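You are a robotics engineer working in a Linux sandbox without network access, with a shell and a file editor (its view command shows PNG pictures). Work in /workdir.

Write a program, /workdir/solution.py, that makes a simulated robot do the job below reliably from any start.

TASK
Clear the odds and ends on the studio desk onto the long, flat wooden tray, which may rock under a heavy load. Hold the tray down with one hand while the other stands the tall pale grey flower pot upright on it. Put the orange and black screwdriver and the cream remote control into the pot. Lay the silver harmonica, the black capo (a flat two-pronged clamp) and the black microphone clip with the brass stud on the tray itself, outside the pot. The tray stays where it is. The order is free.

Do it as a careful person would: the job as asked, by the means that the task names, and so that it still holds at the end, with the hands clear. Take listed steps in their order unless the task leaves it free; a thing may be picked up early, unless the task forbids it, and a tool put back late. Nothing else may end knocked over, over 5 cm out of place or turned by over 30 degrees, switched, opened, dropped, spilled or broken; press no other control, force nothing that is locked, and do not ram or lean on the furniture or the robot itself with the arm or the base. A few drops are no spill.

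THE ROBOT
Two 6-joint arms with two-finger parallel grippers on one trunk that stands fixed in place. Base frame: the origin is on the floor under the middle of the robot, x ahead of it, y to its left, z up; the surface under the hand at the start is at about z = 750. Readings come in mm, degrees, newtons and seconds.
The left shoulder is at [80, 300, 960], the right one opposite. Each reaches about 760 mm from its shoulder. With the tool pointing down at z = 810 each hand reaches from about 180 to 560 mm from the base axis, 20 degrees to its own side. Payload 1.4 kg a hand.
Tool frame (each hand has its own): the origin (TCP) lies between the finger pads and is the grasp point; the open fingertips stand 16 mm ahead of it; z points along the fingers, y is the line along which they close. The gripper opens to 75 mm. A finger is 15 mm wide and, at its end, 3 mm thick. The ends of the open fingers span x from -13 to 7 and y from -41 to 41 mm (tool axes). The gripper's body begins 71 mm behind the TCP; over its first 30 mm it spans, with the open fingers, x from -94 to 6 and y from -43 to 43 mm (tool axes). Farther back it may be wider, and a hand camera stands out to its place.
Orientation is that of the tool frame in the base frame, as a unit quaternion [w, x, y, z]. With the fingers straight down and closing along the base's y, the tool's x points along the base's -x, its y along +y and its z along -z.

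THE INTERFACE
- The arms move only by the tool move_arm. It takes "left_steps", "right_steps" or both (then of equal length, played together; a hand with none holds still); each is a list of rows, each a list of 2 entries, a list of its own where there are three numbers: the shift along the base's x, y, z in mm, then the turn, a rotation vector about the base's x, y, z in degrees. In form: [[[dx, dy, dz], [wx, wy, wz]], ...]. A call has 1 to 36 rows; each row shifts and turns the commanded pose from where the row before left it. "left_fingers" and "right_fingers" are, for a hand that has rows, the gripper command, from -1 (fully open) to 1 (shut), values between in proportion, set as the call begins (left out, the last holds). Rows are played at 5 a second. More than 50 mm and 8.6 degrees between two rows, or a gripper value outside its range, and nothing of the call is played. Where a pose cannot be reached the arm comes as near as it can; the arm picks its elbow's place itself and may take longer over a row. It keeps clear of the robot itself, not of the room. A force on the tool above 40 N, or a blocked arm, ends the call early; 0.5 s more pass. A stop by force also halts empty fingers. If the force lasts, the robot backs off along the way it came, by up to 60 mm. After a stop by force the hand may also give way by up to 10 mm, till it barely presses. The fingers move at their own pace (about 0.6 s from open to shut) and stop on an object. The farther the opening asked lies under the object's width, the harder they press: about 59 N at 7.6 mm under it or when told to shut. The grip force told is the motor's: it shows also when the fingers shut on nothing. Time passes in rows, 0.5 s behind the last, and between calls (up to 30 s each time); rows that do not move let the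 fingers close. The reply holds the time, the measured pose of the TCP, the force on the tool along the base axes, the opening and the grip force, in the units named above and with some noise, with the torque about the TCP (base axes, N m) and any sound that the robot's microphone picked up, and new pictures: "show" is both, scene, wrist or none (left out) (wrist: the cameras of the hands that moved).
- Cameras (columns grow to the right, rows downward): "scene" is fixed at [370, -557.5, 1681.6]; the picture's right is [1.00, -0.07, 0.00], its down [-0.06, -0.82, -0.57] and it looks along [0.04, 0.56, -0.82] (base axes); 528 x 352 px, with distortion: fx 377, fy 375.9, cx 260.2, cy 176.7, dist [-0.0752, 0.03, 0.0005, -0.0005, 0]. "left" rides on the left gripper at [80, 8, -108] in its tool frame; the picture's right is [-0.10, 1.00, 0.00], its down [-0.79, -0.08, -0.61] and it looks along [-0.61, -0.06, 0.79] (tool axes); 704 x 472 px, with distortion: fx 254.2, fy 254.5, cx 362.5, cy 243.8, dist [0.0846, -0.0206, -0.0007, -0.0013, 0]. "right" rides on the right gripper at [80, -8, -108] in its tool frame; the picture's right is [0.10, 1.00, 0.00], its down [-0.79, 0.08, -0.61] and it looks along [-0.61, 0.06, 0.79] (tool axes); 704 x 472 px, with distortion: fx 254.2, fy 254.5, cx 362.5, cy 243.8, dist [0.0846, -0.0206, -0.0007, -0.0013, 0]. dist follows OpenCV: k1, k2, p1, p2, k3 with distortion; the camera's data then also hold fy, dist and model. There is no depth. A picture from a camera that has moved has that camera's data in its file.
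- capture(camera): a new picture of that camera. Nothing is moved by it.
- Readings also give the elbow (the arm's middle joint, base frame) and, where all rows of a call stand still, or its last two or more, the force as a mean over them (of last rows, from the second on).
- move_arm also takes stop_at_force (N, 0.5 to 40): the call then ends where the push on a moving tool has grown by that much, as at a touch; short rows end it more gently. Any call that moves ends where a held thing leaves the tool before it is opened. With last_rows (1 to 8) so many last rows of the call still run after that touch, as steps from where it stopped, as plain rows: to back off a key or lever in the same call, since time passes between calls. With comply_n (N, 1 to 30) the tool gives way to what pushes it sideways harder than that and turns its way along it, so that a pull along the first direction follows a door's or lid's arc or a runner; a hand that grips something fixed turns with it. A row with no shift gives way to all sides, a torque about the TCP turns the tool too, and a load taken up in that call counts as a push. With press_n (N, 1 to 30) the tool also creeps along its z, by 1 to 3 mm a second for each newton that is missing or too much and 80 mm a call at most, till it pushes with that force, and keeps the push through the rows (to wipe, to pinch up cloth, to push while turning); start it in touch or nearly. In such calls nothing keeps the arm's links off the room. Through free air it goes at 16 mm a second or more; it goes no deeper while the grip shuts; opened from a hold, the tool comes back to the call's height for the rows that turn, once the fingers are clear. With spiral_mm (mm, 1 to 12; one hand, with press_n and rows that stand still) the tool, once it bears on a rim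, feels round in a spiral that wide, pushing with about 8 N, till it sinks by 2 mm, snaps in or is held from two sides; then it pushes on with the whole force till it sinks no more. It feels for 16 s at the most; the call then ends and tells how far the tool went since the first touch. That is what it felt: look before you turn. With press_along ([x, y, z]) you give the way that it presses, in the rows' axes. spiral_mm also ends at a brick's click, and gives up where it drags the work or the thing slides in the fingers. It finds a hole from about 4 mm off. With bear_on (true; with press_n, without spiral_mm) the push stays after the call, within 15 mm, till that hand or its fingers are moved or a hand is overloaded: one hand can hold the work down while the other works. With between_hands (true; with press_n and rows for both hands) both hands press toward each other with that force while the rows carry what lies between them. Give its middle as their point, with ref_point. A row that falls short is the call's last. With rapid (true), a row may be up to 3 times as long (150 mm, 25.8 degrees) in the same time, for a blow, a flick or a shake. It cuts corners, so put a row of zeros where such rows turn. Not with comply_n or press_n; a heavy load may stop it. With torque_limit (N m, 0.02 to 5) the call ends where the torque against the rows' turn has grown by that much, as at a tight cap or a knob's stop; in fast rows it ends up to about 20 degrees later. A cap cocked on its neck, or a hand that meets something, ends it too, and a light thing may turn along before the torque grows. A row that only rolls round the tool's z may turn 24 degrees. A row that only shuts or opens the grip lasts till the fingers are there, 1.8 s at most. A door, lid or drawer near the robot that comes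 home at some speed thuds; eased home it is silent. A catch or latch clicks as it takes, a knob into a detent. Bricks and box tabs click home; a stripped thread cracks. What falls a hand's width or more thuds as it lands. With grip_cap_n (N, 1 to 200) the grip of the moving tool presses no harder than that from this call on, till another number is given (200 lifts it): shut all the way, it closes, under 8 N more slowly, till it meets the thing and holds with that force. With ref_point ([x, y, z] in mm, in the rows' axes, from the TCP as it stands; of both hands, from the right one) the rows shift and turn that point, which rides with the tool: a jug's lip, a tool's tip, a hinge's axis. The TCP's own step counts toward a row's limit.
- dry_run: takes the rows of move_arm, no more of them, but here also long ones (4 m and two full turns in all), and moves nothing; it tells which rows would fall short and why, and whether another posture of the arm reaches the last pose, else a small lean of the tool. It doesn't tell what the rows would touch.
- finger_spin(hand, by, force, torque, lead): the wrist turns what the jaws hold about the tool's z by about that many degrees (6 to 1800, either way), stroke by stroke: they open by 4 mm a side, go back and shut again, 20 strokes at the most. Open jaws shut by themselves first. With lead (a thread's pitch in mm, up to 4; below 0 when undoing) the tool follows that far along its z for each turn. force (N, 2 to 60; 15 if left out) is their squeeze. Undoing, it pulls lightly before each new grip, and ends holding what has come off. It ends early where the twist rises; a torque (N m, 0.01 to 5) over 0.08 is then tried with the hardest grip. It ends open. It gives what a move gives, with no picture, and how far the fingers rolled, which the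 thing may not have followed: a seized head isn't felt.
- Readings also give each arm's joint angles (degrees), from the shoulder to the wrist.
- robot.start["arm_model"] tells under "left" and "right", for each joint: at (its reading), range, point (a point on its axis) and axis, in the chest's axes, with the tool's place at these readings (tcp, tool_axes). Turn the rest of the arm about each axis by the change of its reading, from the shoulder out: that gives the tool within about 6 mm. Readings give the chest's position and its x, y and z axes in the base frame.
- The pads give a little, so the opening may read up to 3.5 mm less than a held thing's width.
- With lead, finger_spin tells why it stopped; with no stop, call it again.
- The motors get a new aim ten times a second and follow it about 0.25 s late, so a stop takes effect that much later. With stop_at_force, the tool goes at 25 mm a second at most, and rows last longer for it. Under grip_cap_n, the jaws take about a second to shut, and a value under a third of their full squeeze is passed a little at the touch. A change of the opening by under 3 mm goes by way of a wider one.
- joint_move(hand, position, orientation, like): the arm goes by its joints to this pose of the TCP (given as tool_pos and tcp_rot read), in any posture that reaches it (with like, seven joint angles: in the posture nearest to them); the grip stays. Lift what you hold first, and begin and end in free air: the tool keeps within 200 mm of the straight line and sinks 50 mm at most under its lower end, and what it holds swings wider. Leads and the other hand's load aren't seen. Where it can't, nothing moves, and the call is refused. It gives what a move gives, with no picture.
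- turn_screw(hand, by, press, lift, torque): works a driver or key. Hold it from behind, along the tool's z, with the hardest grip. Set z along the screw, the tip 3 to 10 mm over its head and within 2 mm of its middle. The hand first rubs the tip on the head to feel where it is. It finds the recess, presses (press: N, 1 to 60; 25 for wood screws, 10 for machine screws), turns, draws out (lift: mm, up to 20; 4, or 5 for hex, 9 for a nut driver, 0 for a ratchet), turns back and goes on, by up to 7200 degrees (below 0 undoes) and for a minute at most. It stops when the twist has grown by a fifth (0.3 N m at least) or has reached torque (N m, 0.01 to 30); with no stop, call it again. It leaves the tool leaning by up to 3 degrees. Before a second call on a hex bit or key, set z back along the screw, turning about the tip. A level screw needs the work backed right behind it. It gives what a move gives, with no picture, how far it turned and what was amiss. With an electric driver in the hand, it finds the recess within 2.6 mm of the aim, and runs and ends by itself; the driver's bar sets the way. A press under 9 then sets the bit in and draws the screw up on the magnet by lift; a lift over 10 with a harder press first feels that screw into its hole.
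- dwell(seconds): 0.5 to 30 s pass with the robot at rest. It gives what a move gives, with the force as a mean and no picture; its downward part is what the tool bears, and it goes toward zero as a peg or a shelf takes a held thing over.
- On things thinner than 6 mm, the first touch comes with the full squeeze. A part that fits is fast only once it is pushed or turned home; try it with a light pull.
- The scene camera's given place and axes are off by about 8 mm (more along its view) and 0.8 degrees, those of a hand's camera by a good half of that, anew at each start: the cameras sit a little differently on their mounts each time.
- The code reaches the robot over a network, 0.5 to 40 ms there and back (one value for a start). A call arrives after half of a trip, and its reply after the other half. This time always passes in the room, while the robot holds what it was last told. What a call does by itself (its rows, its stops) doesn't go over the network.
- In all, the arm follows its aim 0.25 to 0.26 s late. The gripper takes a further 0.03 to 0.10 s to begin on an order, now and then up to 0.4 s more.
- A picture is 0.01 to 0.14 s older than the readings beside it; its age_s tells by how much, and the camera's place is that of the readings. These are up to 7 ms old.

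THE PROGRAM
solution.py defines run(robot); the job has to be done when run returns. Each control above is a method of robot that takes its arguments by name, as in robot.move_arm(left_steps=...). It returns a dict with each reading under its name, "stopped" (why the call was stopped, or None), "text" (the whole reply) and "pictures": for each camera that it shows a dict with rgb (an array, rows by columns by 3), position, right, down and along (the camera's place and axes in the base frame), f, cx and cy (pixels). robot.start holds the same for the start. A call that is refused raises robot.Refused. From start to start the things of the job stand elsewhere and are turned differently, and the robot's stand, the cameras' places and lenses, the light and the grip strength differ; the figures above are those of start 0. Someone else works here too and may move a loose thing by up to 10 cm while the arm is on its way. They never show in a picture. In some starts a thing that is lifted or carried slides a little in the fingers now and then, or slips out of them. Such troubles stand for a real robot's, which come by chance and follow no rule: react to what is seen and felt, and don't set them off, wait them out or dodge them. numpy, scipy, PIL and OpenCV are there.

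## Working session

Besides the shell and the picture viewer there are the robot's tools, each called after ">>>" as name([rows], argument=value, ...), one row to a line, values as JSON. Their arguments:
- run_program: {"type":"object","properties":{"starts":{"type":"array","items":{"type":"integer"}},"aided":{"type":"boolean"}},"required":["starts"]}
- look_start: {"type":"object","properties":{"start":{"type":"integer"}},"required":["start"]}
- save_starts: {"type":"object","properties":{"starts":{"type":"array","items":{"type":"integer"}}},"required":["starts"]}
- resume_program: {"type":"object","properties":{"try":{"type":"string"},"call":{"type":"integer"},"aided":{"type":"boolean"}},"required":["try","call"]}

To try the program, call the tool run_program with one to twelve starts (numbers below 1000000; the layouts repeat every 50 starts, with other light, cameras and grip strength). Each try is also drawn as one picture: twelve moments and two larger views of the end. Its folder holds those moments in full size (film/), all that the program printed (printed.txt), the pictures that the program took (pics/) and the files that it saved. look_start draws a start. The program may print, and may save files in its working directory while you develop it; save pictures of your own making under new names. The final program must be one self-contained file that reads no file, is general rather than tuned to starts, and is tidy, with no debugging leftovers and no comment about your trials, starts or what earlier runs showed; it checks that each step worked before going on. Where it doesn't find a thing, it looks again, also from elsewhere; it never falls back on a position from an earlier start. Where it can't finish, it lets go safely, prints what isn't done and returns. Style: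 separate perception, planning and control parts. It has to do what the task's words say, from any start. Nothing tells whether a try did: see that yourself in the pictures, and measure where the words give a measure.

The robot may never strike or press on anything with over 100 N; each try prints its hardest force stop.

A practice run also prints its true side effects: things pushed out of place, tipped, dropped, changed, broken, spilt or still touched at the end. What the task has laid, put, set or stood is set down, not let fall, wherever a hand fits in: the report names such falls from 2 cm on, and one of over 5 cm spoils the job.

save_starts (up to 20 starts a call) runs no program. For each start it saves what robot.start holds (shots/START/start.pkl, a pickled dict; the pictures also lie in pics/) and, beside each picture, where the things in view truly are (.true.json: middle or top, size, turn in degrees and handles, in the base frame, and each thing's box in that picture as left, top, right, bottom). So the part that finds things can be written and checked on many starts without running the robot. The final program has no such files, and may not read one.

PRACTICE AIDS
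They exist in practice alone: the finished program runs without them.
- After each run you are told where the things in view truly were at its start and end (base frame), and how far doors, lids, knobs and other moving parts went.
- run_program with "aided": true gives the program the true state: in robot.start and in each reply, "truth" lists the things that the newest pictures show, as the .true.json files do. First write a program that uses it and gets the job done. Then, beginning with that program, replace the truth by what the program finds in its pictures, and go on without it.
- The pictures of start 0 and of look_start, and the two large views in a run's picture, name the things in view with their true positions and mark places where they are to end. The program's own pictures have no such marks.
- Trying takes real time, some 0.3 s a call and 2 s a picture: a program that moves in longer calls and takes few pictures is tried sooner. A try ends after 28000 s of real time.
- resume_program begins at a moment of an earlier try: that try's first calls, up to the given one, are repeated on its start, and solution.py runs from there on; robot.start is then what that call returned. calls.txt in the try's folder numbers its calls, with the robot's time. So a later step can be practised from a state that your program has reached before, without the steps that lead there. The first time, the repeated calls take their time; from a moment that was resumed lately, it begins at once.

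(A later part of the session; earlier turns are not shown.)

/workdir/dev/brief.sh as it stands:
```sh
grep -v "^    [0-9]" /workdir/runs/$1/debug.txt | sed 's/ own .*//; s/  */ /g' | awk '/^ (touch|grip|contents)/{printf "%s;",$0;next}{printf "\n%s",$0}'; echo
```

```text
truly, parts that move: fifth c mini keyboard key turns from 0 (shut) to 3 (open) degrees: -0 at the start, -0 to -0 on the way, -0 at the end; fourth b mini keyboard key turns from 0 (shut) to 3 (open) degrees: -0 at the start, -0 to -0 on the way, -0 at the end; stop key slides from 0 (shut) to 3 (open) mm: -0 at the start, -0 to -0 on the way, -0 at the end; fourth a sharp mini keyboard key turns from 0 (shut) to 3 (open) degrees: -0 at the start, -0 to -0 on the way, -0 at the end; fourth a mini keyboard key turns from 0 (shut) to 3 (open) degrees: -0 at the start, -0 to -0 on the way, -0 at the end; play key slides from 0 (shut) to 3 (open) mm: -0 at the start, -0 to -0 on the way, -0 at the end; fourth g sharp mini keyboard key turns from 0 (shut) to 3 (open) degrees: -0 at the start, -0 to -0 on the way, -0 at the end; fourth g mini keyboard key turns from 0 (shut) to 3 (open) degrees: -0 at the start, -0 to -0 on the way, -0 at the end
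All is done.

start 92: the program ran to its end; ended at 317 s after 105 calls; force stops 0; side effects: none; picture: runs/024_start92/film.png
truly, at the start (base frame, mm): capo middle [574.0, -98.0, 756.0], turned -90.0 degrees; keyboard tray middle [450.0, -60.0, 757.0], turned -90.0 degrees; flower pot middle [620.0, -220.0, 843.0], turned -90.0 degrees; cross screwdriver middle [572.0, 63.0, 765.0], turned -100.0 degrees; remote control middle [382.0, -390.0, 755.0], turned 2.0 degrees; harmonica middle [385.0, 219.0, 760.0], turned -90.0 degrees; microphone clip middle [562.0, 218.0, 765.0], turned -98.0 degrees; fourth a mini keyboard key middle [426.0, 307.0, 767.0], turned to -0.0 degrees (shut 0.0, open 3.0); fourth b mini keyboard key middle [429.0, 288.0, 767.0], turned to -0.0 degrees (shut 0.0, open 3.0); fourth a sharp mini keyboard key middle [448.0, 297.0, 773.0], turned to -0.0 degrees (shut 0.0, open 3.0); fourth g mini keyboard key middle [426.0, 325.0, 767.0], turned to -0.0 degrees (shut 0.0, open 3.0); fourth g sharp mini keyboard key middle [449.0, 315.0, 773.0], turned to -0.0 degrees (shut 0.0, open 3.0); fifth c mini keyboard key middle [431.0, 270.0, 767.0], turned to -0.0 degrees (shut 0.0, open 3.0); fourth f sharp mini keyboard key middle [450.0, 333.0, 773.0], turned to -0.0 degrees (shut 0.0, open 3.0); fourth f mini keyboard key middle [431.0, 344.0, 767.0], turned to -0.0 degrees (shut 0.0, open 3.0); fourth e mini keyboard key middle [431.0, 359.0, 767.0], turned to -0.0 degrees (shut 0.0, open 3.0)
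truly, at the end (base frame, mm): capo middle [462.0, -8.0, 764.0], turned -90.0 degrees; keyboard tray middle [450.0, -60.0, 757.0], turned -90.0 degrees; flower pot middle [468.0, -171.0, 851.0], turned -79.0 degrees; cross screwdriver middle [470.0, -163.0, 862.0], turned 163.0 degrees; harmonica middle [458.0, 130.0, 768.0], turned 2.0 degrees; microphone clip middle [459.0, 71.0, 773.0], turned -85.0 degrees; fourth g mini keyboard key middle [426.0, 325.0, 767.0], turned to -0.0 degrees (shut 0.0, open 3.0); fourth a mini keyboard key middle [426.0, 307.0, 767.0], turned to -0.0 degrees (shut 0.0, open 3.0); fourth f mini keyboard key middle [431.0, 344.0, 767.0], turned to -0.0 degrees (shut 0.0, open 3.0); fourth e mini keyboard key middle [431.0, 359.0, 767.0], turned to -0.0 degrees (shut 0.0, open 3.0); fourth b mini keyboard key middle [429.0, 288.0, 767.0], turned to -0.0 degrees (shut 0.0, open 3.0); fourth d mini keyboard key middle [428.0, 379.0, 767.0], turned to -0.0 degrees (shut 0.0, open 3.0); fourth f sharp mini keyboard key middle [450.0, 333.0, 773.0], turned to -0.0 degrees (shut 0.0, open 3.0); fourth g sharp mini keyboard key middle [449.0, 315.0, 773.0], turned to -0.0 degrees (shut 0.0, open 3.0); fifth c mini keyboard key middle [431.0, 270.0, 767.0], turned to -0.0 degrees (shut 0.0, open 3.0); fourth a sharp mini keyboard key middle [448.0, 297.0, 773.0], turned to -0.0 degrees (shut 0.0, open 3.0)
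truly, parts that move: fourth a mini keyboard key turns from 0 (shut) to 3 (open) degrees: -0 at the start, -0 to -0 on the way, -0 at the end; fourth b mini keyboard key turns from 0 (shut) to 3 (open) degrees: -0 at the start, -0 to -0 on the way, -0 at the end; fourth a sharp mini keyboard key turns from 0 (shut) to 3 (open) degrees: -0 at the start, -0 to -0 on the way, -0 at the end; fourth g mini keyboard key turns from 0 (shut) to 3 (open) degrees: -0 at the start, -0 to -0 on the way, -0 at the end; fourth g sharp mini keyboard key turns from 0 (shut) to 3 (open) degrees: -0 at the start, -0 to -0 on the way, -0 at the end; fifth c mini keyboard key turns from 0 (shut) to 3 (open) degrees: -0 at the start, -0 to -0 on the way, -0 at the end; fourth f sharp mini keyboard key turns from 0 (shut) to 3 (open) degrees: -0 at the start, -0 to -0 on the way, -0 at the end; fourth f mini keyboard key turns from 0 (shut) to 3 (open) degrees: -0 at the start, -0 to -0 on the way, -0 at the end
All is done.

start 95: the program ran to its end; ended at 447 s after 134 calls; force stops 0; side effects: none; picture: runs/024_start95/film.png
truly, at the start (base frame, mm): capo middle [524.0, 2.0, 756.0], turned -90.0 degrees; keyboard tray middle [400.0, 40.0, 757.0], turned -90.0 degrees; flower pot middle [570.0, -120.0, 843.0], turned -90.0 degrees; cross screwdriver middle [530.0, 150.0, 765.0], turned -90.0 degrees; remote control middle [339.0, -254.0, 755.0], turned 4.0 degrees; harmonica middle [353.0, 318.0, 760.0], turned -176.0 degrees; microphone clip middle [523.0, 307.0, 765.0], turned 14.0 degrees; play key middle [421.0, -301.0, 779.0], slid to -0.0 (shut 0.0, open 3.0); record key middle [421.0, -329.0, 779.0], slid to -0.0 (shut 0.0, open 3.0);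 stop key middle [421.0, -273.0, 779.0], slid to -0.0 (shut 0.0, open 3.0); arm key middle [472.0, -301.0, 779.0], slid to -0.0 (shut 0.0, open 3.0); rewind key middle [472.0, -329.0, 779.0], slid to -0.0 (shut 0.0, open 3.0); solo key middle [472.0, -273.0, 779.0], slid to -0.0 (shut 0.0, open 3.0); transport controller middle [465.0, -285.0, 763.0], turned -90.0 degrees; fifth c mini keyboard key middle [381.0, 370.0, 767.0], turned to -0.0 degrees (shut 0.0, open 3.0); fourth a sharp mini keyboard key middle [398.0, 397.0, 773.0], turned to -0.0 degrees (shut 0.0, open 3.0)
truly, at the end (base frame, mm): capo middle [425.0, 76.0, 764.0], turned -91.0 degrees; keyboard tray middle [400.0, 40.0, 757.0], turned -90.0 degrees; flower pot middle [415.0, -67.0, 851.0], turned -73.0 degrees; cross screwdriver middle [394.0, -88.0, 858.0], turned 2.0 degrees; harmonica middle [414.0, 229.0, 768.0], turned -176.0 degrees; microphone clip middle [424.0, 159.0, 773.0], turned -100.0 degrees; fifth c mini keyboard key middle [381.0, 370.0, 767.0], turned to -0.0 degrees (shut 0.0, open 3.0); fourth b mini keyboard key middle [379.0, 388.0, 767.0], turned to -0.0 degrees (shut 0.0, open 3.0); fourth a mini keyboard key middle [376.0, 407.0, 767.0], turned to -0.0 degrees (shut 0.0, open 3.0); fourth a sharp mini keyboard key middle [398.0, 397.0, 773.0], turned to -0.0 degrees (shut 0.0, open 3.0); fourth g mini keyboard key middle [376.0, 425.0, 767.0], turned to -0.0 degrees (shut 0.0, open 3.0); fourth g sharp mini keyboard key middle [399.0, 415.0, 773.0], turned to -0.0 degrees (shut 0.0, open 3.0); fourth f sharp mini keyboard key middle [400.0, 433.0, 773.0], turned to -0.0 degrees (shut 0.0, open 3.0); fourth f mini keyboard key middle [381.0, 444.0, 767.0], turned to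 -0.0 degrees (shut 0.0, open 3.0); fourth e mini keyboard key middle [381.0, 459.0, 767.0], turned to -0.0 degrees (shut 0.0, open 3.0); fourth d sharp mini keyboard key middle [401.0, 469.0, 773.0], turned to -0.0 degrees (shut 0.0, open 3.0)
truly, parts that move: play key slides from 0 (shut) to 3 (open) mm: -0 at the start, -0 to -0 on the way, -0 at the end; record key slides from 0 (shut) to 3 (open) mm: -0 at the start, -0 to -0 on the way, -0 at the end; stop key slides from 0 (shut) to 3 (open) mm: -0 at the start, -0 to -0 on the way, -0 at the end; arm key slides from 0 (shut) to 3 (open) mm: -0 at the start, -0 to -0 on the way, -0 at the end; rewind key slides from 0 (shut) to 3 (open) mm: -0 at the start, -0 to -0 on the way, -0 at the end; solo key slides from 0 (shut) to 3 (open) mm: -0 at the start, -0 to -0 on the way, -0 at the end; fifth c mini keyboard key turns from 0 (shut) to 3 (open) degrees: -0 at the start, -0 to -0 on the way, -0 at the end; fourth a sharp mini keyboard key turns from 0 (shut) to 3 (open) degrees: -0 at the start, -0 to -0 on the way, -0 at the end
Setback: stopped in row 11 (left hand): the held thing left the tool; the commanded pose is now the measured one
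All is done.

start 96: the program ran to its end; ended at 323 s after 104 calls; force stops 0; side effects: none; picture: runs/024_start96/film.png
truly, at the start (base frame, mm): capo middle [574.0, -98.0, 756.0], turned -90.0 degrees; keyboard tray middle [450.0, -60.0, 757.0], turned -90.0 degrees; flower pot middle [620.0, -220.0, 843.0], turned -90.0 degrees; cross screwdriver middle [580.0, 50.0, 765.0], turned -90.0 degrees; remote control middle [373.0, -411.0, 755.0], turned -172.0 degrees; harmonica middle [388.0, 204.0, 760.0], turned -2.0 degrees; microphone clip middle [500.0, 202.0, 765.0], turned -90.0 degrees; fourth a mini keyboard key middle [426.0, 307.0, 767.0], turned to -0.0 degrees (shut 0.0, open 3.0); fourth b mini keyboard key middle [429.0, 288.0, 767.0], turned to -0.0 degrees (shut 0.0, open 3.0); fourth a sharp mini keyboard key middle [448.0, 297.0, 773.0], turned to -0.0 degrees (shut 0.0, open 3.0); fourth g mini keyboard key middle [426.0, 325.0, 767.0], turned to -0.0 degrees (shut 0.0, open 3.0); fourth g sharp mini keyboard key middle [449.0, 315.0, 773.0], turned to -0.0 degrees (shut 0.0, open 3.0); fifth c mini keyboard key middle [431.0, 270.0, 767.0], turned to -0.0 degrees (shut 0.0, open 3.0); fourth f sharp mini keyboard key middle [450.0, 333.0, 773.0], turned to -0.0 degrees (shut 0.0, open 3.0); fourth f mini keyboard key middle [431.0, 344.0, 767.0], turned to -0.0 degrees (shut 0.0, open 3.0); fourth e mini keyboard key middle [431.0, 359.0, 767.0], turned to -0.0 degrees (shut 0.0, open 3.0)
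truly, at the end (base frame, mm): capo middle [454.0, -14.0, 764.0], turned -91.0 degrees; keyboard tray middle [450.0, -60.0, 757.0], turned -90.0 degrees; flower pot middle [463.0, -171.0, 851.0], turned -79.0 degrees; cross screwdriver middle [467.0, -158.0, 853.0], turned -25.0 degrees; harmonica middle [447.0, 131.0, 768.0], turned 1.0 degrees; microphone clip middle [472.0, 70.0, 773.0], turned -91.0 degrees; fourth g mini keyboard key middle [426.0, 325.0, 767.0], turned to -0.0 degrees (shut 0.0, open 3.0); fourth a mini keyboard key middle [426.0, 307.0, 767.0], turned to -0.0 degrees (shut 0.0, open 3.0); fourth f mini keyboard key middle [431.0, 344.0, 767.0], turned to -0.0 degrees (shut 0.0, open 3.0); fourth e mini keyboard key middle [431.0, 359.0, 767.0], turned to -0.0 degrees (shut 0.0, open 3.0); fourth b mini keyboard key middle [429.0, 288.0, 767.0], turned to -0.0 degrees (shut 0.0, open 3.0); fourth d mini keyboard key middle [428.0, 379.0, 767.0], turned to -0.0 degrees (shut 0.0, open 3.0); fourth f sharp mini keyboard key middle [450.0, 333.0, 773.0], turned to -0.0 degrees (shut 0.0, open 3.0); fourth g sharp mini keyboard key middle [449.0, 315.0, 773.0], turned to -0.0 degrees (shut 0.0, open 3.0); fifth c mini keyboard key middle [431.0, 270.0, 767.0], turned to -0.0 degrees (shut 0.0, open 3.0); fourth a sharp mini keyboard key middle [448.0, 297.0, 773.0], turned to -0.0 degrees (shut 0.0, open 3.0)
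truly, parts that move: fourth a mini keyboard key turns from 0 (shut) to 3 (open) degrees: -0 at the start, -0 to -0 on the way, -0 at the end; fourth b mini keyboard key turns from 0 (shut) to 3 (open) degrees: -0 at the start, -0 to -0 on the way, -0 at the end; fourth a sharp mini keyboard key turns from 0 (shut) to 3 (open) degrees: -0 at the start, -0 to -0 on the way, -0 at the end; fourth g mini keyboard key turns from 0 (shut) to 3 (open) degrees: -0 at the start, -0 to -0 on the way, -0 at the end; fourth g sharp mini keyboard key turns from 0 (shut) to 3 (open) degrees: -0 at the start, -0 to -0 on the way, -0 at the end; fifth c mini keyboard key turns from 0 (shut) to 3 (open) degrees: -0 at the start, -0 to -0 on the way, -0 at the end; fourth f sharp mini keyboard key turns from 0 (shut) to 3 (open) degrees: -0 at the start, -0 to -0 on the way, -0 at the end; fourth f mini keyboard key turns from 0 (shut) to 3 (open) degrees: -0 at the start, -0 to -0 on the way, -0 at the end
All is done.

start 97: the program ran to its end; ended at 334 s after 107 calls; force stops 0; side effects: none; picture: runs/024_start97/film.png
truly, at the start (base frame, mm): capo middle [524.0, -48.0, 756.0], turned -90.0 degrees; keyboard tray middle [400.0, -10.0, 757.0], turned -90.0 degrees; flower pot middle [570.0, -170.0, 843.0], turned -90.0 degrees; cross screwdriver middle [530.0, 100.0, 765.0], turned -90.0 degrees; remote control middle [335.0, -315.0, 755.0], turned 0.0 degrees; harmonica middle [335.0, 269.0, 760.0], turned -90.0 degrees; microphone clip middle [530.0, 262.0, 765.0], turned 146.0 degrees; stop key middle [421.0, -323.0, 779.0], slid to -0.0 (shut 0.0, open 3.0); play key middle [421.0, -351.0, 779.0], slid to -0.0 (shut 0.0, open 3.0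); fifth c mini keyboard key middle [381.0, 320.0, 767.0], turned to -0.0 degrees (shut 0.0, open 3.0); fourth a sharp mini keyboard key middle [398.0, 347.0, 773.0], turned to -0.0 degrees (shut 0.0, open 3.0); fourth b mini keyboard key middle [379.0, 338.0, 767.0], turned to -0.0 degrees (shut 0.0, open 3.0); fourth g sharp mini keyboard key middle [399.0, 365.0, 773.0], turned to -0.0 degrees (shut 0.0, open 3.0); solo key middle [472.0, -323.0, 779.0], slid to -0.0 (shut 0.0, open 3.0); fourth a mini keyboard key middle [376.0, 357.0, 767.0], turned to -0.0 degrees (shut 0.0, open 3.0); record key middle [421.0, -379.0, 779.0], slid to -0.0 (shut 0.0, open 3.0)
truly, at the end (base frame, mm): capo middle [400.0, 34.0, 764.0], turned -90.0 degrees; keyboard tray middle [400.0, -10.0, 757.0], turned -90.0 degrees; flower pot middle [414.0, -114.0, 851.0], turned -74.0 degrees; cross screwdriver middle [398.0, -106.0, 851.0], turned -93.0 degrees; harmonica middle [411.0, 180.0, 768.0], turned 2.0 degrees; microphone clip middle [419.0, 126.0, 773.0], turned 161.0 degrees; fourth b mini keyboard key middle [379.0, 338.0, 767.0], turned to -0.0 degrees (shut 0.0, open 3.0); fourth a mini keyboard key middle [376.0, 357.0, 767.0], turned to -0.0 degrees (shut 0.0, open 3.0); fifth c mini keyboard key middle [381.0, 320.0, 767.0], turned to -0.0 degrees (shut 0.0, open 3.0); fourth g mini keyboard key middle [377.0, 375.0, 767.0], turned to -0.0 degrees (shut 0.0, open 3.0); fourth a sharp mini keyboard key middle [399.0, 347.0, 773.0], turned to -0.0 degrees (shut 0.0, open 3.0); fourth g sharp mini keyboard key middle [399.0, 365.0, 773.0], turned to -0.0 degrees (shut 0.0, open 3.0); fourth f mini keyboard key middle [381.0, 394.0, 767.0], turned to -0.0 degrees (shut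 0.0, open 3.0); fourth f sharp mini keyboard key middle [400.0, 383.0, 773.0], turned to -0.0 degrees (shut 0.0, open 3.0); fourth e mini keyboard key middle [381.0, 409.0, 767.0], turned to -0.0 degrees (shut 0.0, open 3.0); fourth d mini keyboard key middle [378.0, 429.0, 767.0], turned to -0.0 degrees (shut 0.0, open 3.0)
truly, parts that move: stop key slides from 0 (shut) to 3 (open) mm: -0 at the start, -0 to -0 on the way, -0 at the end; play key slides from 0 (shut) to 3 (open) mm: -0 at the start, -0 to -0 on the way, -0 at the end; fifth c mini keyboard key turns from 0 (shut) to 3 (open) degrees: -0 at the start, -0 to -0 on the way, -0 at the end; fourth a sharp mini keyboard key turns from 0 (shut) to 3 (open) degrees: -0 at the start, -0 to -0 on the way, -0 at the end; fourth b mini keyboard key turns from 0 (shut) to 3 (open) degrees: -0 at the start, -0 to -0 on the way, -0 at the end; fourth g sharp mini keyboard key turns from 0 (shut) to 3 (open) degrees: -0 at the start, -0 to -0 on the way, -0 at the end; solo key slides from 0 (shut) to 3 (open) mm: -0 at the start, -0 to -0 on the way, -0 at the end; fourth a mini keyboard key turns from 0 (shut) to 3 (open) degrees: -0 at the start, -0 to -0 on the way, -0 at the end
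All is done.

start 99: the program ran to its end; ended at 347 s after 109 calls; force stops 0; side effects: none; picture: runs/024_start99/film.png
truly, at the start (base frame, mm): capo middle [624.0, -48.0, 756.0], turned -90.0 degrees; keyboard tray middle [500.0, -10.0, 757.0], turned -90.0 degrees; flower pot middle [670.0, -170.0, 843.0], turned -90.0 degrees; cross screwdriver middle [619.0, 132.0, 765.0], turned -90.0 degrees; remote control middle [439.0, -330.0, 755.0], turned 164.0 degrees; harmonica middle [435.0, 269.0, 760.0], turned -90.0 degrees; microphone clip middle [536.0, 257.0, 765.0], turned -75.0 degrees; fifth c mini keyboard key middle [481.0, 320.0, 767.0], turned to -0.0 degrees (shut 0.0, open 3.0); fourth b mini keyboard key middle [479.0, 338.0, 767.0], turned to -0.0 degrees (shut 0.0, open 3.0); fourth a mini keyboard key middle [476.0, 357.0, 767.0], turned to -0.0 degrees (shut 0.0, open 3.0); fourth a sharp mini keyboard key middle [498.0, 347.0, 773.0], turned to -0.0 degrees (shut 0.0, open 3.0); fourth g mini keyboard key middle [476.0, 375.0, 767.0], turned to -0.0 degrees (shut 0.0, open 3.0); stop key middle [521.0, -323.0, 779.0], slid to -0.0 (shut 0.0, open 3.0); fourth g sharp mini keyboard key middle [499.0, 365.0, 773.0], turned to -0.0 degrees (shut 0.0, open 3.0); play key middle [521.0, -351.0, 779.0], slid to -0.0 (shut 0.0, open 3.0); fourth f mini keyboard key middle [481.0, 394.0, 767.0], turned to -0.0 degrees (shut 0.0, open 3.0)
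truly, at the end (base frame, mm): capo middle [529.0, 46.0, 764.0], turned -88.0 degrees; keyboard tray middle [501.0, -10.0, 757.0], turned -90.0 degrees; flower pot middle [517.0, -115.0, 851.0], turned -100.0 degrees; cross screwdriver middle [510.0, -72.0, 865.0], turned -119.0 degrees; remote control middle [519.0, -116.0, 791.0], turned 79.0 degrees; harmonica middle [513.0, 180.0, 768.0], turned 1.0 degrees; microphone clip middle [512.0, 124.0, 773.0], turned -93.0 degrees; fourth a mini keyboard key middle [476.0, 357.0, 767.0], turned to -0.0 degrees (shut 0.0, open 3.0); fourth b mini keyboard key middle [479.0, 338.0, 767.0], turned to -0.0 degrees (shut 0.0, open 3.0); fifth c mini keyboard key middle [481.0, 320.0, 767.0], turned to -0.0 degrees (shut 0.0, open 3.0); fourth g mini keyboard key middle [476.0, 375.0, 767.0], turned to -0.0 degrees (shut 0.0, open 3.0); fourth f mini keyboard key middle [481.0, 394.0, 767.0], turned to -0.0 degrees (shut 0.0, open 3.0); fourth a sharp mini keyboard key middle [498.0, 347.0, 773.0], turned to -0.0 degrees (shut 0.0, open 3.0); fourth g sharp mini keyboard key middle [499.0, 365.0, 773.0], turned to -0.0 degrees (shut 0.0, open 3.0); fourth e mini keyboard key middle [481.0, 409.0, 767.0], turned to -0.0 degrees (shut 0.0, open 3.0); fourth f sharp mini keyboard key middle [500.0, 383.0, 773.0], turned to -0.0 degrees (shut 0.0, open 3.0)
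truly, parts that move: fifth c mini keyboard key turns from 0 (shut) to 3 (open) degrees: -0 at the start, -0 to -0 on the way, -0 at the end; fourth b mini keyboard key turns from 0 (shut) to 3 (open) degrees: -0 at the start, -0 to -0 on the way, -0 at the end; fourth a mini keyboard key turns from 0 (shut) to 3 (open) degrees: -0 at the start, -0 to -0 on the way, -0 at the end; fourth a sharp mini keyboard key turns from 0 (shut) to 3 (open) degrees: -0 at the start, -0 to -0 on the way, -0 at the end; fourth g mini keyboard key turns from 0 (shut) to 3 (open) degrees: -0 at the start, -0 to -0 on the way, -0 at the end; stop key slides from 0 (shut) to 3 (open) mm: -0 at the start, -0 to -0 on the way, -0 at the end; fourth g sharp mini keyboard key turns from 0 (shut) to 3 (open) degrees: -0 at the start, -0 to -0 on the way, -0 at the end; play key slides from 0 (shut) to 3 (open) mm: -0 at the start, -0 to -0 on the way, -0 at the end
All is done.

start 100: the program ran to its end; ended at 324 s after 104 calls; force stops 0; side effects: none; picture: runs/024_start100/film.png
truly, at the start (base frame, mm): capo middle [524.0, -48.0, 756.0], turned -90.0 degrees; keyboard tray middle [400.0, -10.0, 757.0], turned -90.0 degrees; flower pot middle [570.0, -170.0, 843.0], turned -90.0 degrees; cross screwdriver middle [530.0, 100.0, 765.0], turned -90.0 degrees; remote control middle [351.0, -301.0, 755.0], turned -3.0 degrees; harmonica middle [335.0, 269.0, 760.0], turned -90.0 degrees; microphone clip middle [528.0, 252.0, 765.0], turned -96.0 degrees; stop key middle [421.0, -323.0, 779.0], slid to -0.0 (shut 0.0, open 3.0); play key middle [421.0, -351.0, 779.0], slid to -0.0 (shut 0.0, open 3.0); fifth c mini keyboard key middle [381.0, 320.0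, 767.0], turned to -0.0 degrees (shut 0.0, open 3.0); fourth a sharp mini keyboard key middle [398.0, 347.0, 773.0], turned to -0.0 degrees (shut 0.0, open 3.0); fourth b mini keyboard key middle [379.0, 338.0, 767.0], turned to -0.0 degrees (shut 0.0, open 3.0); solo key middle [472.0, -323.0, 779.0], slid to -0.0 (shut 0.0, open 3.0); fourth g sharp mini keyboard key middle [399.0, 365.0, 773.0], turned to -0.0 degrees (shut 0.0, open 3.0); record key middle [421.0, -379.0, 779.0], slid to -0.0 (shut 0.0, open 3.0); fourth a mini keyboard key middle [376.0, 357.0, 767.0], turned to -0.0 degrees (shut 0.0, open 3.0)
truly, at the end (base frame, mm): capo middle [411.0, 18.0, 764.0], turned 0.0 degrees; keyboard tray middle [400.0, -10.0, 757.0], turned -90.0 degrees; flower pot middle [414.0, -117.0, 851.0], turned -75.0 degrees; cross screwdriver middle [415.0, -122.0, 851.0], turned 112.0 degrees; remote control middle [416.0, -118.0, 792.0], turned 94.0 degrees; harmonica middle [404.0, 182.0, 768.0], turned 3.0 degrees; microphone clip middle [406.0, 102.0, 773.0], turned -126.0 degrees; fourth b mini keyboard key middle [379.0, 338.0, 767.0], turned to -0.0 degrees (shut 0.0, open 3.0); fourth a mini keyboard key middle [376.0, 357.0, 767.0], turned to -0.0 degrees (shut 0.0, open 3.0); fifth c mini keyboard key middle [381.0, 320.0, 767.0], turned to -0.0 degrees (shut 0.0, open 3.0); fourth g mini keyboard key middle [377.0, 375.0, 767.0], turned to -0.0 degrees (shut 0.0, open 3.0); fourth a sharp mini keyboard key middle [399.0, 347.0, 773.0], turned to -0.0 degrees (shut 0.0, open 3.0); fourth g sharp mini keyboard key middle [399.0, 365.0, 773.0], turned to -0.0 degrees (shut 0.0, open 3.0); fourth f mini keyboard key middle [381.0, 394.0, 767.0], turned to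 -0.0 degrees (shut 0.0, open 3.0); fourth f sharp mini keyboard key middle [400.0, 383.0, 773.0], turned to -0.0 degrees (shut 0.0, open 3.0); fourth e mini keyboard key middle [382.0, 409.0, 767.0], turned to -0.0 degrees (shut 0.0, open 3.0)
truly, parts that move: stop key slides from 0 (shut) to 3 (open) mm: -0 at the start, -0 to -0 on the way, -0 at the end; play key slides from 0 (shut) to 3 (open) mm: -0 at the start, -0 to -0 on the way, -0 at the end; fifth c mini keyboard key turns from 0 (shut) to 3 (open) degrees: -0 at the start, -0 to -0 on the way, -0 at the end; fourth a sharp mini keyboard key turns from 0 (shut) to 3 (open) degrees: -0 at the start, -0 to -0 on the way, -0 at the end; fourth b mini keyboard key turns from 0 (shut) to 3 (open) degrees: -0 at the start, -0 to -0 on the way, -0 at the end; solo key slides from 0 (shut) to 3 (open) mm: -0 at the start, -0 to -0 on the way, -0 at the end; fourth g sharp mini keyboard key turns from 0 (shut) to 3 (open) degrees: -0 at the start, -0 to -0 on the way, -0 at the end; record key slides from 0 (shut) to 3 (open) mm: -0 at the start, -0 to -0 on the way, -0 at the end
All is done.

start 101: the program ran to its end; ended at 355 s after 119 calls; force stops 0; side effects: none; picture: runs/024_start101/film.png
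truly, at the start (base frame, mm): capo middle [574.0, -98.0, 756.0], turned -90.0 degrees; keyboard tray middle [450.0, -60.0, 757.0], turned -90.0 degrees; flower pot middle [620.0, -220.0, 843.0], turned -90.0 degrees; cross screwdriver middle [580.0, 50.0, 765.0], turned -90.0 degrees; remote control middle [374.0, -350.0, 755.0], turned 170.0 degrees; harmonica middle [389.0, 202.0, 760.0], turned 162.0 degrees; microphone clip middle [500.0, 202.0, 765.0], turned -90.0 degrees; fourth a mini keyboard key middle [426.0, 307.0, 767.0], turned to -0.0 degrees (shut 0.0, open 3.0); fourth b mini keyboard key middle [429.0, 288.0, 767.0], turned to -0.0 degrees (shut 0.0, open 3.0); fourth a sharp mini keyboard key middle [448.0, 297.0, 773.0], turned to -0.0 degrees (shut 0.0, open 3.0); fourth g mini keyboard key middle [426.0, 325.0, 767.0], turned to -0.0 degrees (shut 0.0, open 3.0); fourth g sharp mini keyboard key middle [449.0, 315.0, 773.0], turned to -0.0 degrees (shut 0.0, open 3.0); fifth c mini keyboard key middle [431.0, 270.0, 767.0], turned to -0.0 degrees (shut 0.0, open 3.0); fourth f sharp mini keyboard key middle [450.0, 333.0, 773.0], turned to -0.0 degrees (shut 0.0, open 3.0); fourth f mini keyboard key middle [431.0, 344.0, 767.0], turned to -0.0 degrees (shut 0.0, open 3.0); fourth e mini keyboard key middle [431.0, 359.0, 767.0], turned to -0.0 degrees (shut 0.0, open 3.0)
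truly, at the end (base frame, mm): capo middle [473.0, -24.0, 764.0], turned -91.0 degrees; keyboard tray middle [450.0, -60.0, 757.0], turned -90.0 degrees; flower pot middle [463.0, -173.0, 851.0], turned -81.0 degrees; cross screwdriver middle [455.0, -166.0, 858.0], turned -94.0 degrees; harmonica middle [462.0, 128.0, 768.0], turned 175.0 degrees; microphone clip middle [462.0, 61.0, 773.0], turned -90.0 degrees; fourth g mini keyboard key middle [426.0, 325.0, 767.0], turned to -0.0 degrees (shut 0.0, open 3.0); fourth a mini keyboard key middle [426.0, 307.0, 767.0], turned to -0.0 degrees (shut 0.0, open 3.0); fourth f mini keyboard key middle [431.0, 344.0, 767.0], turned to -0.0 degrees (shut 0.0, open 3.0); fourth e mini keyboard key middle [431.0, 359.0, 767.0], turned to -0.0 degrees (shut 0.0, open 3.0); fourth b mini keyboard key middle [429.0, 288.0, 767.0], turned to -0.0 degrees (shut 0.0, open 3.0); fourth d mini keyboard key middle [428.0, 379.0, 767.0], turned to -0.0 degrees (shut 0.0, open 3.0); fifth c mini keyboard key middle [431.0, 270.0, 767.0], turned to -0.0 degrees (shut 0.0, open 3.0); fourth g sharp mini keyboard key middle [449.0, 315.0, 773.0], turned to -0.0 degrees (shut 0.0, open 3.0); fourth f sharp mini keyboard key middle [450.0, 333.0, 773.0], turned to -0.0 degrees (shut 0.0, open 3.0); fourth a sharp mini keyboard key middle [448.0, 297.0, 773.0], turned to -0.0 degrees (shut 0.0, open 3.0)
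truly, parts that move: fourth a mini keyboard key turns from 0 (shut) to 3 (open) degrees: -0 at the start, -0 to -0 on the way, -0 at the end; fourth b mini keyboard key turns from 0 (shut) to 3 (open) degrees: -0 at the start, -0 to -0 on the way, -0 at the end; fourth a sharp mini keyboard key turns from 0 (shut) to 3 (open) degrees: -0 at the start, -0 to -0 on the way, -0 at the end; fourth g mini keyboard key turns from 0 (shut) to 3 (open) degrees: -0 at the start, -0 to -0 on the way, -0 at the end; fourth g sharp mini keyboard key turns from 0 (shut) to 3 (open) degrees: -0 at the start, -0 to -0 on the way, -0 at the end; fifth c mini keyboard key turns from 0 (shut) to 3 (open) degrees: -0 at the start, -0 to -0 on the way, -0 at the end; fourth f sharp mini keyboard key turns from 0 (shut) to 3 (open) degrees: -0 at the start, -0 to -0 on the way, -0 at the end; fourth f mini keyboard key turns from 0 (shut) to 3 (open) degrees: -0 at the start, -0 to -0 on the way, -0 at the end
Setback: the harmonica slipped out
Setback: stopped in row 1 (left hand): the held thing left the tool; the commanded pose is now the measured one
All is done.

start 105: the program ran to its end; ended at 779 s after 191 calls; force stops 0; side effects: none; picture: runs/024_start105/film.png
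truly, at the start (base frame, mm): capo middle [574.0, -48.0, 756.0], turned -90.0 degrees; keyboard tray middle [450.0, -10.0, 757.0], turned -90.0 degrees; flower pot middle [620.0, -170.0, 843.0], turned -90.0 degrees; cross screwdriver middle [580.0, 100.0, 765.0], turned -90.0 degrees; remote control middle [378.0, -395.0, 755.0], turned 6.0 degrees; harmonica middle [385.0, 269.0, 760.0], turned -90.0 degrees; microphone clip middle [500.0, 252.0, 765.0], turned -90.0 degrees; fifth c mini keyboard key middle [431.0, 320.0, 767.0], turned to -0.0 degrees (shut 0.0, open 3.0); fourth b mini keyboard key middle [429.0, 338.0, 767.0], turned to -0.0 degrees (shut 0.0, open 3.0); fourth a sharp mini keyboard key middle [448.0, 347.0, 773.0], turned to -0.0 degrees (shut 0.0, open 3.0); stop key middle [471.0, -323.0, 779.0], slid to -0.0 (shut 0.0, open 3.0); fourth a mini keyboard key middle [426.0, 357.0, 767.0], turned to -0.0 degrees (shut 0.0, open 3.0); fourth g sharp mini keyboard key middle [449.0, 365.0, 773.0], turned to -0.0 degrees (shut 0.0, open 3.0); play key middle [471.0, -351.0, 779.0], slid to -0.0 (shut 0.0, open 3.0); fourth g mini keyboard key middle [426.0, 375.0, 767.0], turned to -0.0 degrees (shut 0.0, open 3.0); fourth f sharp mini keyboard key middle [450.0, 383.0, 773.0], turned to -0.0 degrees (shut 0.0, open 3.0)
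truly, at the end (base frame, mm): capo middle [476.0, 44.0, 764.0], turned -89.0 degrees; keyboard tray middle [450.0, -10.0, 757.0], turned -90.0 degrees; flower pot middle [471.0, -116.0, 851.0], turned -79.0 degrees; cross screwdriver middle [466.0, -111.0, 850.0], turned -50.0 degrees; remote control middle [473.0, -115.0, 792.0], turned -20.0 degrees; harmonica middle [460.0, 179.0, 768.0], turned -2.0 degrees; microphone clip middle [456.0, 125.0, 773.0], turned -91.0 degrees; fourth b mini keyboard key middle [429.0, 338.0, 767.0], turned to -0.0 degrees (shut 0.0, open 3.0); fifth c mini keyboard key middle [431.0, 320.0, 767.0], turned to -0.0 degrees (shut 0.0, open 3.0); fourth g mini keyboard key middle [426.0, 375.0, 767.0], turned to -0.0 degrees (shut 0.0, open 3.0); fourth a sharp mini keyboard key middle [448.0, 347.0, 773.0], turned to -0.0 degrees (shut 0.0, open 3.0); fourth f mini keyboard key middle [431.0, 394.0, 767.0], turned to -0.0 degrees (shut 0.0, open 3.0); fourth g sharp mini keyboard key middle [449.0, 365.0, 773.0], turned to -0.0 degrees (shut 0.0, open 3.0); fourth f sharp mini keyboard key middle [450.0, 383.0, 773.0], turned to -0.0 degrees (shut 0.0, open 3.0); fourth e mini keyboard key middle [431.0, 409.0, 767.0], turned to -0.0 degrees (shut 0.0, open 3.0); fourth d sharp mini keyboard key middle [451.0, 419.0, 773.0], turned to -0.0 degrees (shut 0.0, open 3.0)
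truly, parts that move: fifth c mini keyboard key turns from 0 (shut) to 3 (open) degrees: -0 at the start, -0 to -0 on the way, -0 at the end; fourth b mini keyboard key turns from 0 (shut) to 3 (open) degrees: -0 at the start, -0 to -0 on the way, -0 at the end; fourth a sharp mini keyboard key turns from 0 (shut) to 3 (open) degrees: -0 at the start, -0 to -0 on the way, -0 at the end; stop key slides from 0 (shut) to 3 (open) mm: -0 at the start, -0 to -0 on the way, -0 at the end; fourth a mini keyboard key turns from 0 (shut) to 3 (open) degrees: -0 at the start, -0 to -0 on the way, -0 at the end; fourth g sharp mini keyboard key turns from 0 (shut) to 3 (open) degrees: -0 at the start, -0 to -0 on the way, -0 at the end; play key slides from 0 (shut) to 3 (open) mm: -0 at the start, -0 to -0 on the way, -0 at the end; fourth g mini keyboard key turns from 0 (shut) to 3 (open) degrees: -0 at the start, -0 to -0 on the way, -0 at the end
Setback: no hand can take the harmonica to its place
Setback: no hand can take the harmonica to its place
Setback: no hand can take the harmonica to its place
Setback: the fingers did not shut on the harmonica
Setback: the harmonica is no longer where it was
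Setback: the fingers did not shut on the harmonica
Setback: the fingers did not shut on the harmonica
Not done: harmonica

start 178: the program ran to its end; ended at 385 s after 120 calls; force stops 0; side effects: none; picture: runs/024_start178/film.png
truly, at the start (base frame, mm): capo middle [574.0, -48.0, 756.0], turned -90.0 degrees; keyboard tray middle [450.0, -10.0, 757.0], turned -90.0 degrees; flower pot middle [620.0, -170.0, 843.0], turned -90.0 degrees; cross screwdriver middle [580.0, 100.0, 765.0], turned -90.0 degrees; remote control middle [385.0, -315.0, 755.0], turned 0.0 degrees; harmonica middle [362.0, 348.0, 760.0], turned 90.0 degrees; microphone clip middle [428.0, 257.0, 765.0], turned -89.0 degrees; fifth c mini keyboard key middle [431.0, 320.0, 767.0], turned to -0.0 degrees (shut 0.0, open 3.0); fourth b mini keyboard key middle [429.0, 338.0, 767.0], turned to -0.0 degrees (shut 0.0, open 3.0); stop key middle [471.0, -323.0, 779.0], slid to -0.0 (shut 0.0, open 3.0); fourth a sharp mini keyboard key middle [448.0, 347.0, 773.0], turned to -0.0 degrees (shut 0.0, open 3.0); fourth a mini keyboard key middle [426.0, 357.0, 767.0], turned to -0.0 degrees (shut 0.0, open 3.0); play key middle [471.0, -351.0, 779.0], slid to -0.0 (shut 0.0, open 3.0); fourth g sharp mini keyboard key middle [449.0, 365.0, 773.0], turned to -0.0 degrees (shut 0.0, open 3.0); fourth g mini keyboard key middle [426.0, 375.0, 767.0], turned to -0.0 degrees (shut 0.0, open 3.0); record key middle [471.0, -379.0, 779.0], slid to -0.0 (shut 0.0, open 3.0)
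truly, at the end (base frame, mm): capo middle [474.0, 46.0, 764.0], turned -90.0 degrees; keyboard tray middle [450.0, -10.0, 757.0], turned -90.0 degrees; flower pot middle [465.0, -122.0, 851.0], turned -80.0 degrees; cross screwdriver middle [465.0, -122.0, 862.0], turned 165.0 degrees; harmonica middle [453.0, 182.0, 768.0], turned 180.0 degrees; microphone clip middle [459.0, 125.0, 773.0], turned -105.0 degrees; fourth a mini keyboard key middle [426.0, 357.0, 767.0], turned to -0.0 degrees (shut 0.0, open 3.0); fourth b mini keyboard key middle [429.0, 338.0, 767.0], turned to -0.0 degrees (shut 0.0, open 3.0); fifth c mini keyboard key middle [431.0, 320.0, 767.0], turned to -0.0 degrees (shut 0.0, open 3.0); fourth g mini keyboard key middle [426.0, 375.0, 767.0], turned to -0.0 degrees (shut 0.0, open 3.0); fourth a sharp mini keyboard key middle [448.0, 347.0, 773.0], turned to -0.0 degrees (shut 0.0, open 3.0); fourth f mini keyboard key middle [431.0, 394.0, 767.0], turned to -0.0 degrees (shut 0.0, open 3.0); fourth g sharp mini keyboard key middle [449.0, 365.0, 773.0], turned to -0.0 degrees (shut 0.0, open 3.0); fourth f sharp mini keyboard key middle [450.0, 383.0, 773.0], turned to -0.0 degrees (shut 0.0, open 3.0); fourth e mini keyboard key middle [431.0, 409.0, 767.0], turned to -0.0 degrees (shut 0.0, open 3.0); fourth d mini keyboard key middle [428.0, 429.0, 767.0], turned to -0.0 degrees (shut 0.0, open 3.0)
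truly, parts that move: fifth c mini keyboard key turns from 0 (shut) to 3 (open) degrees: -0 at the start, -0 to -0 on the way, -0 at the end; fourth b mini keyboard key turns from 0 (shut) to 3 (open) degrees: -0 at the start, -0 to -0 on the way, -0 at the end; stop key slides from 0 (shut) to 3 (open) mm: -0 at the start, -0 to -0 on the way, -0 at the end; fourth a sharp mini keyboard key turns from 0 (shut) to 3 (open) degrees: -0 at the start, -0 to -0 on the way, -0 at the end; fourth a mini keyboard key turns from 0 (shut) to 3 (open) degrees: -0 at the start, -0 to -0 on the way, -0 at the end; play key slides from 0 (shut) to 3 (open) mm: -0 at the start, -0 to -0 on the way, -0 at the end; fourth g sharp mini keyboard key turns from 0 (shut) to 3 (open) degrees: -0 at the start, -0 to -0 on the way, -0 at the end; fourth g mini keyboard key turns from 0 (shut) to 3 (open) degrees: -0 at the start, -0 to -0 on the way, -0 at the end
Setback: stopped in row 8 (right hand): the held thing left the tool; the commanded pose is now the measured one
All is done.
```

```bash
cd /workdir && sh dev/brief.sh 024_start105 | cut -c1-200; grep -h "verify" runs/024_*/debug.txt | awk '{print $2, $(NF-2), $(NF-1), $NF}' | sed 's/[-0-9.]*\]//' | sort | tr '\n' ';'; echo; grep -h "^tray" runs/024_*/debug.txt
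```

```text
 find pot [ 472.5 -338.5 0. ] q0.40 v0
 find screwdriver [585.5 95.6 268.8] q0.67 v0
 find clip [503.5 260.5 -2. ] q0.75 v0
 find capo [581. -49. 0.] q0.78 v0
 find remote [ 381.6 -395.3 97.2] q0.78 v0
 find harmonica [389. 270. 89.3] q0.62 v0
 find tablet [696. 40. 0.] q0.95 v0
tray [454.6 -11.1 -0.1 351. ] -1 [array([383., 395.]), array([396., 418.])]
 find pot [ 622.5 -172.1 0. ] q0.74 v0 pic 8
plan harmonica (-110, 14) left 2.5 w28 o58 skew0 [389 274 766 y-90 l0 t0] 3.0s
 find harmonica [389. 265.5 90.2] q0.68 v0 pic 10 touch 0.9; grip 27.2 of 28; touch 3.8;
 find harmonica [464.3 182. 178.5] q0.56 v0 pic 23
plan clip (-110, 14) left 1.7 w55 o75 skew0 [503 255 766 y-92 l0 t0] 5.0s
 find clip [504.2 257.5 -0.6] q0.82 v0 pic 24 touch 2.7; grip 54.6 of 55; touch 2.2;
 find clip [459.3 130.5 0.8] q0.79 v0 pic 37
plan capo (-110, 14) right 0.6 w9 o32 skew0 [559 -71 771 y79 l6 t-16] 6.2s
 find capo [578.8 -49.7 -1.3] q0.80 v0 pic 39 touch 1.0; grip 7.8 of 9; touch -1.3;
 find capo [478.5 43.7 0.7] q0.80 v0 pic 52
plan pot (-110, 14) right 1.9 w9 o52 skew0 [598 -107 915 y20 l42 t0] 2.1s touch 2.9;
 find pot [ 614.6 -170.9 0. ] q0.83 v0 pic 58 grip 9.4 of 9; touch 2.6;
 find pot [ 471.8 -116.1 0. ] q0.86 v0 pic 72 contents 0.000 0.004;
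plan remote (-110, 14) right 2.7 w34 o60 skew0 [376 -347 769 y-82 l24 t-4] 9.8s
 find remote [ 380.5 -404.5 95.4] q0.87 v0 pic 73 touch -0.1; grip 33.4 of 34;
 find pot [ 471.4 -114.9 0. ] q0.82 v0 pic 85 contents 0.000 0.163;
plan screwdriver (-110, 14) left 2.7 w32 o58 skew0 [585 170 771 y88 l-29 t-8] 4.7s
 find screwdriver [584.7 90.3 269.3] q0.76 v0 pic 87 touch 2.0; grip 33.3 of 32;
 find pot [ 471.9 -114.9 0. ] q0.75 v0 pic 104 contents 0.054 0.212;
 verify harmonica [464.3 182. 178.5] q0.56 v0 LOST
 verify clip [459.3 131.5 -1.2] q0.82 v0 
 verify capo [477.5 42.2 0.7] q0.86 v0 
 find harmonica [456.5 321. -1.3] q0.55 v0 pic 107
 find harmonica [463.4 178.3 179.5] q0.54 v0 pic 108
 find harmonica [464.2 176.7 178.5] q0.49 v0 pic 109
 find harmonica [453.5 319.5 1.3] q0.52 v0 pic 110
 find harmonica [417.1 359. 88. ] q0.55 v0 pic 111
 find harmonica [419.5 359.5 88. ] q0.55 v0 pic 112
 find harmonica [420.1 360.6 86. ] q0.55 v0 pic 114
 find harmonica [652.3 22.2 90.7] q0.44 v0 pic 115
 find harmonica [ 557.9 -287.9 -5.3] q0.48 v0 pic 116
 find harmonica [ 586.4 -331.5 90. ] q0.46 v0 pic 117
 find harmonica [ 592. -322.7 91.4] q0.53 v0 pic 118
 find harmonica [ 551. -292. 0.] q0.54 v0 pic 119
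plan harmonica (-110, 14) left -1.9 w28 o38 skew0 [410 355 774 y87 l-6 t-24] 2.7s
 find harmonica [417.6 353. 88. ] q0.56 v0 pic 121
plan harmonica (-110, 14) None 2.1s
Setback: no hand can take the harmonica to its place
 find harmonica [417.1 359. 88. ] q0.55 v0 pic 122
 find harmonica [417.1 358.5 88.6] q0.57 v0 pic 123
 find harmonica [417.9 360.5 88. ] q0.57 v0 pic 124
 find harmonica [455.5 328. 0. ] q0.53 v0 pic 125
 find harmonica [465. 181.2 -2.6] q0.57 v0 pic 126
 find harmonica [462.5 178.5 2.6] q0.42 v0 pic 127
 find harmonica [562. 327.6 1.4] q0.53 v0 pic 129
 find harmonica [643.2 -11.5 117.2] q0.45 v0 pic 130
 find harmonica [ 456. -328.9 89.3] q0.47 v0 pic 131
 find harmonica [ 592.5 -331.3 90.7] q0.62 v0 pic 132
 (ahead) harmonica (-110, 14) None 1.2s
 (ahead) harmonica (-110, 8) None 1.2s
 (ahead) harmonica (-110, 0) None 1.1s
 (ahead) harmonica (-110, 0) None 7.9s
 (ahead) harmonica (-110, 0) None 1.1s
 (ahead) harmonica (-110, 0) None 1.4s
 (ahead) harmonica (-110, 0) None 1.5s
plan harmonica (-110, 14) None 1.1s
 find harmonica [ 550.5 -287. 0.7] q0.54 v0 pic 133
plan harmonica (-110, 14) None 1.2s
Setback: no hand can take the harmonica to its place
 find harmonica [ 550.5 -288.5 0.7] q0.51 v0 pic 134
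 find harmonica [ 553.5 -288.5 0.7] q0.51 v0 pic 135
 find harmonica [ 553. -289. 0.] q0.54 v0 pic 136
 find harmonica [ 553.2 -289.1 179.9] q0.60 v0 pic 137
 find harmonica [ 453.3 -349.2 90.7] q0.50 v0 pic 138
 find harmonica [ 451.7 -347.9 94.7] q0.51 v0 pic 139
 find harmonica [643. -14.2 90.7] q0.39 v0 pic 140
 find harmonica [419.8 358. 88. ] q0.61 v0 pic 141
 find harmonica [ 550.5 -287. 0.7] q0.00 v0 pic 143
 find harmonica [640. 101.3 89.4] q0.40 v0 pic 144
 find harmonica [419.1 359. 88. ] q0.54 v0 pic 145
 find harmonica [455. 320. 1.3] q0.59 v0 pic 146
plan harmonica (-110, 14) left -1.9 w28 o38 skew0 [413 353 773 y87 l0 t-24] 2.5s
 find harmonica [417. 361. 88.] q0.60 v0 pic 147
plan harmonica (-110, 14) None 2.2s
Setback: no hand can take the harmonica to its place
 find harmonica [417.4 385. 86.6] q0.50 v0 pic 148
 find harmonica [452.9 323.3 -4.6] q0.59 v0 pic 149
 find harmonica [455. 324.5 -2. ] q0.57 v0 pic 150
 find harmonica [448.9 324.3 -4.6] q0.59 v0 pic 151
 find harmonica [463. 179. -2.6] q0.50 v0 pic 152
 find harmonica [354.5 73.6 90. ] q0.67 v0 pic 153
 (ahead) harmonica (-110, 14) None 2.4s
 (ahead) harmonica (-110, 8) None 2.2s
 (ahead) harmonica (-110, 0) None 2.1s
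 (ahead) harmonica (-110, 0) None 2.3s
 (ahead) harmonica (-110, 0) None 2.4s
 (ahead) harmonica (-110, 0) None 2.2s
 (ahead) harmonica (-110, 0) None 2.3s
plan harmonica (-110, 14) None 2.9s
 find harmonica [348.5 78.9 90. ] q0.56 v0 pic 154
plan harmonica (-110, 14) left -2.1 w28 o38 skew0 [351 55 771 y-90 l35 t-12] 6.9s
 find harmonica [347.7 81.8 90. ] q0.56 v0 pic 155 touch -1.6;
Setback: the fingers did not shut on the harmonica
 find harmonica [620.9 6.1 90. ] q0.37 v0 pic 164
 find harmonica [343.2 81.8 97.9] q0.65 v0 pic 165
 (ahead) harmonica (-110, 14) None 6.2s
plan harmonica (-110, 8) left 0.2 w28 o46 skew0 [343 117 775 y-82 l18 t-20] 4.8s
 find harmonica [340.3 102.6 97.9] q0.00 v0 pic 166
Setback: the harmonica is no longer where it was
 find harmonica [467.1 178.4 178.6] q0.60 v0 pic 167
 find harmonica [334.1 92.6 90. ] q0.76 v0 pic 168
plan harmonica (-110, 14) left 0.5 w28 o46 skew0 [338 98 773 y-90 l12 t-16] 10.2s
 find harmonica [337.1 94.1 90. ] q0.74 v0 pic 169 touch -0.7;
Setback: the fingers did not shut on the harmonica
 find harmonica [337.1 97.1 90. ] q0.74 v0 pic 178
plan harmonica (-110, 14) left -0.0 w28 o46 skew0 [341 102 773 y-90 l12 t-16] 10.6s
 find harmonica [336.3 103.8 90. ] q0.80 v0 pic 179
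plan harmonica (-110, 14) left 0.3 w28 o46 skew0 [340 137 773 y-90 l-6 t-16] 7.9s
 find harmonica [333.3 103. 81.1] q0.69 v0 pic 180 touch 0.1;
Setback: the fingers did not shut on the harmonica
 find harmonica [326.5 98. 85.1] q0.61 v0 pic 189
 find harmonica [329.2 97.6 85.7] q0.71 v0 pic 190
Not done: harmonica
capo  q0.86 v0;capo  q0.86 v0;capo  q0.86 v0;capo  q0.86 v0;capo  q0.87 v0;capo  q0.87 v0;capo  q0.87 v0;capo  q0.88 v0;capo  q0.89 v0;capo  q0.89 v0;capo  q0.89 v0;capo  q0.89 v0;clip  q0.79 v0;clip  q0.79 v0;clip  q0.82 v0;clip  q0.82 v0;clip  q0.83 v0;clip  q0.83 v0;clip  q0.84 v0;clip  q0.85 v0;clip  q0.86 v0;clip  q0.89 v0;clip  q0.90 v0;clip q0.78 v0 LOST;harmonica  q0.55 v0;harmonica  q0.55 v0;harmonica  q0.60 v0;harmonica  q0.64 v0;harmonica  q0.65 v0;harmonica  q0.74 v0;harmonica  q0.77 v0;harmonica  q0.80 v0;harmonica q0.56 v0 LOST;harmonica q0.65 v0 LOST;harmonica q0.65 v0 LOST;harmonica q0.73 v0 LOST;
tray [398.3  -9.9   0.  296.6] -1 [array([368., 375.]), array([385. , 386.5])]
tray [446.6 -60.7  -0.1 344.8] -1 [array([291. , 410.2]), array([395. , 413.3])]
tray [454.6 -11.1  -0.1 351. ] -1 [array([383., 395.]), array([396., 418.])]
tray [446.1  -9.8   0.  344.5] -1 [array([406. , 408.2]), array([386. , 389.7])]
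tray [453.3  -9.   -0.  349.8] -1 [array([345. , 372.1]), array([389. , 414.5])]
tray [445.9  -9.8  -0.1 343.8] -1 [array([392. , 394.3]), array([390., 407.])]
tray [446.1  -9.9   0.  344.3] -1 [array([394. , 393.8]), array([389. , 391.1])]
tray [445.9 -59.9   0.  344. ] -1 [array([394. , 397.5]), array([425. , 426.5])]
tray [399.4  40.3  -0.  297.1] -1 [array([368. , 383.3]), array([373., 380.])]
tray [446.1 -60.4   0.  344.1] -1 [array([376. , 398.4]), array([407. , 410.6])]
tray [398.5 -10.5   0.  296.3] -1 [array([389., 389.]), array([337. , 337.8])]
tray [505.6  -9.6   0.  401.1] -1 [array([396. , 424.2]), array([373., 458.])]
```

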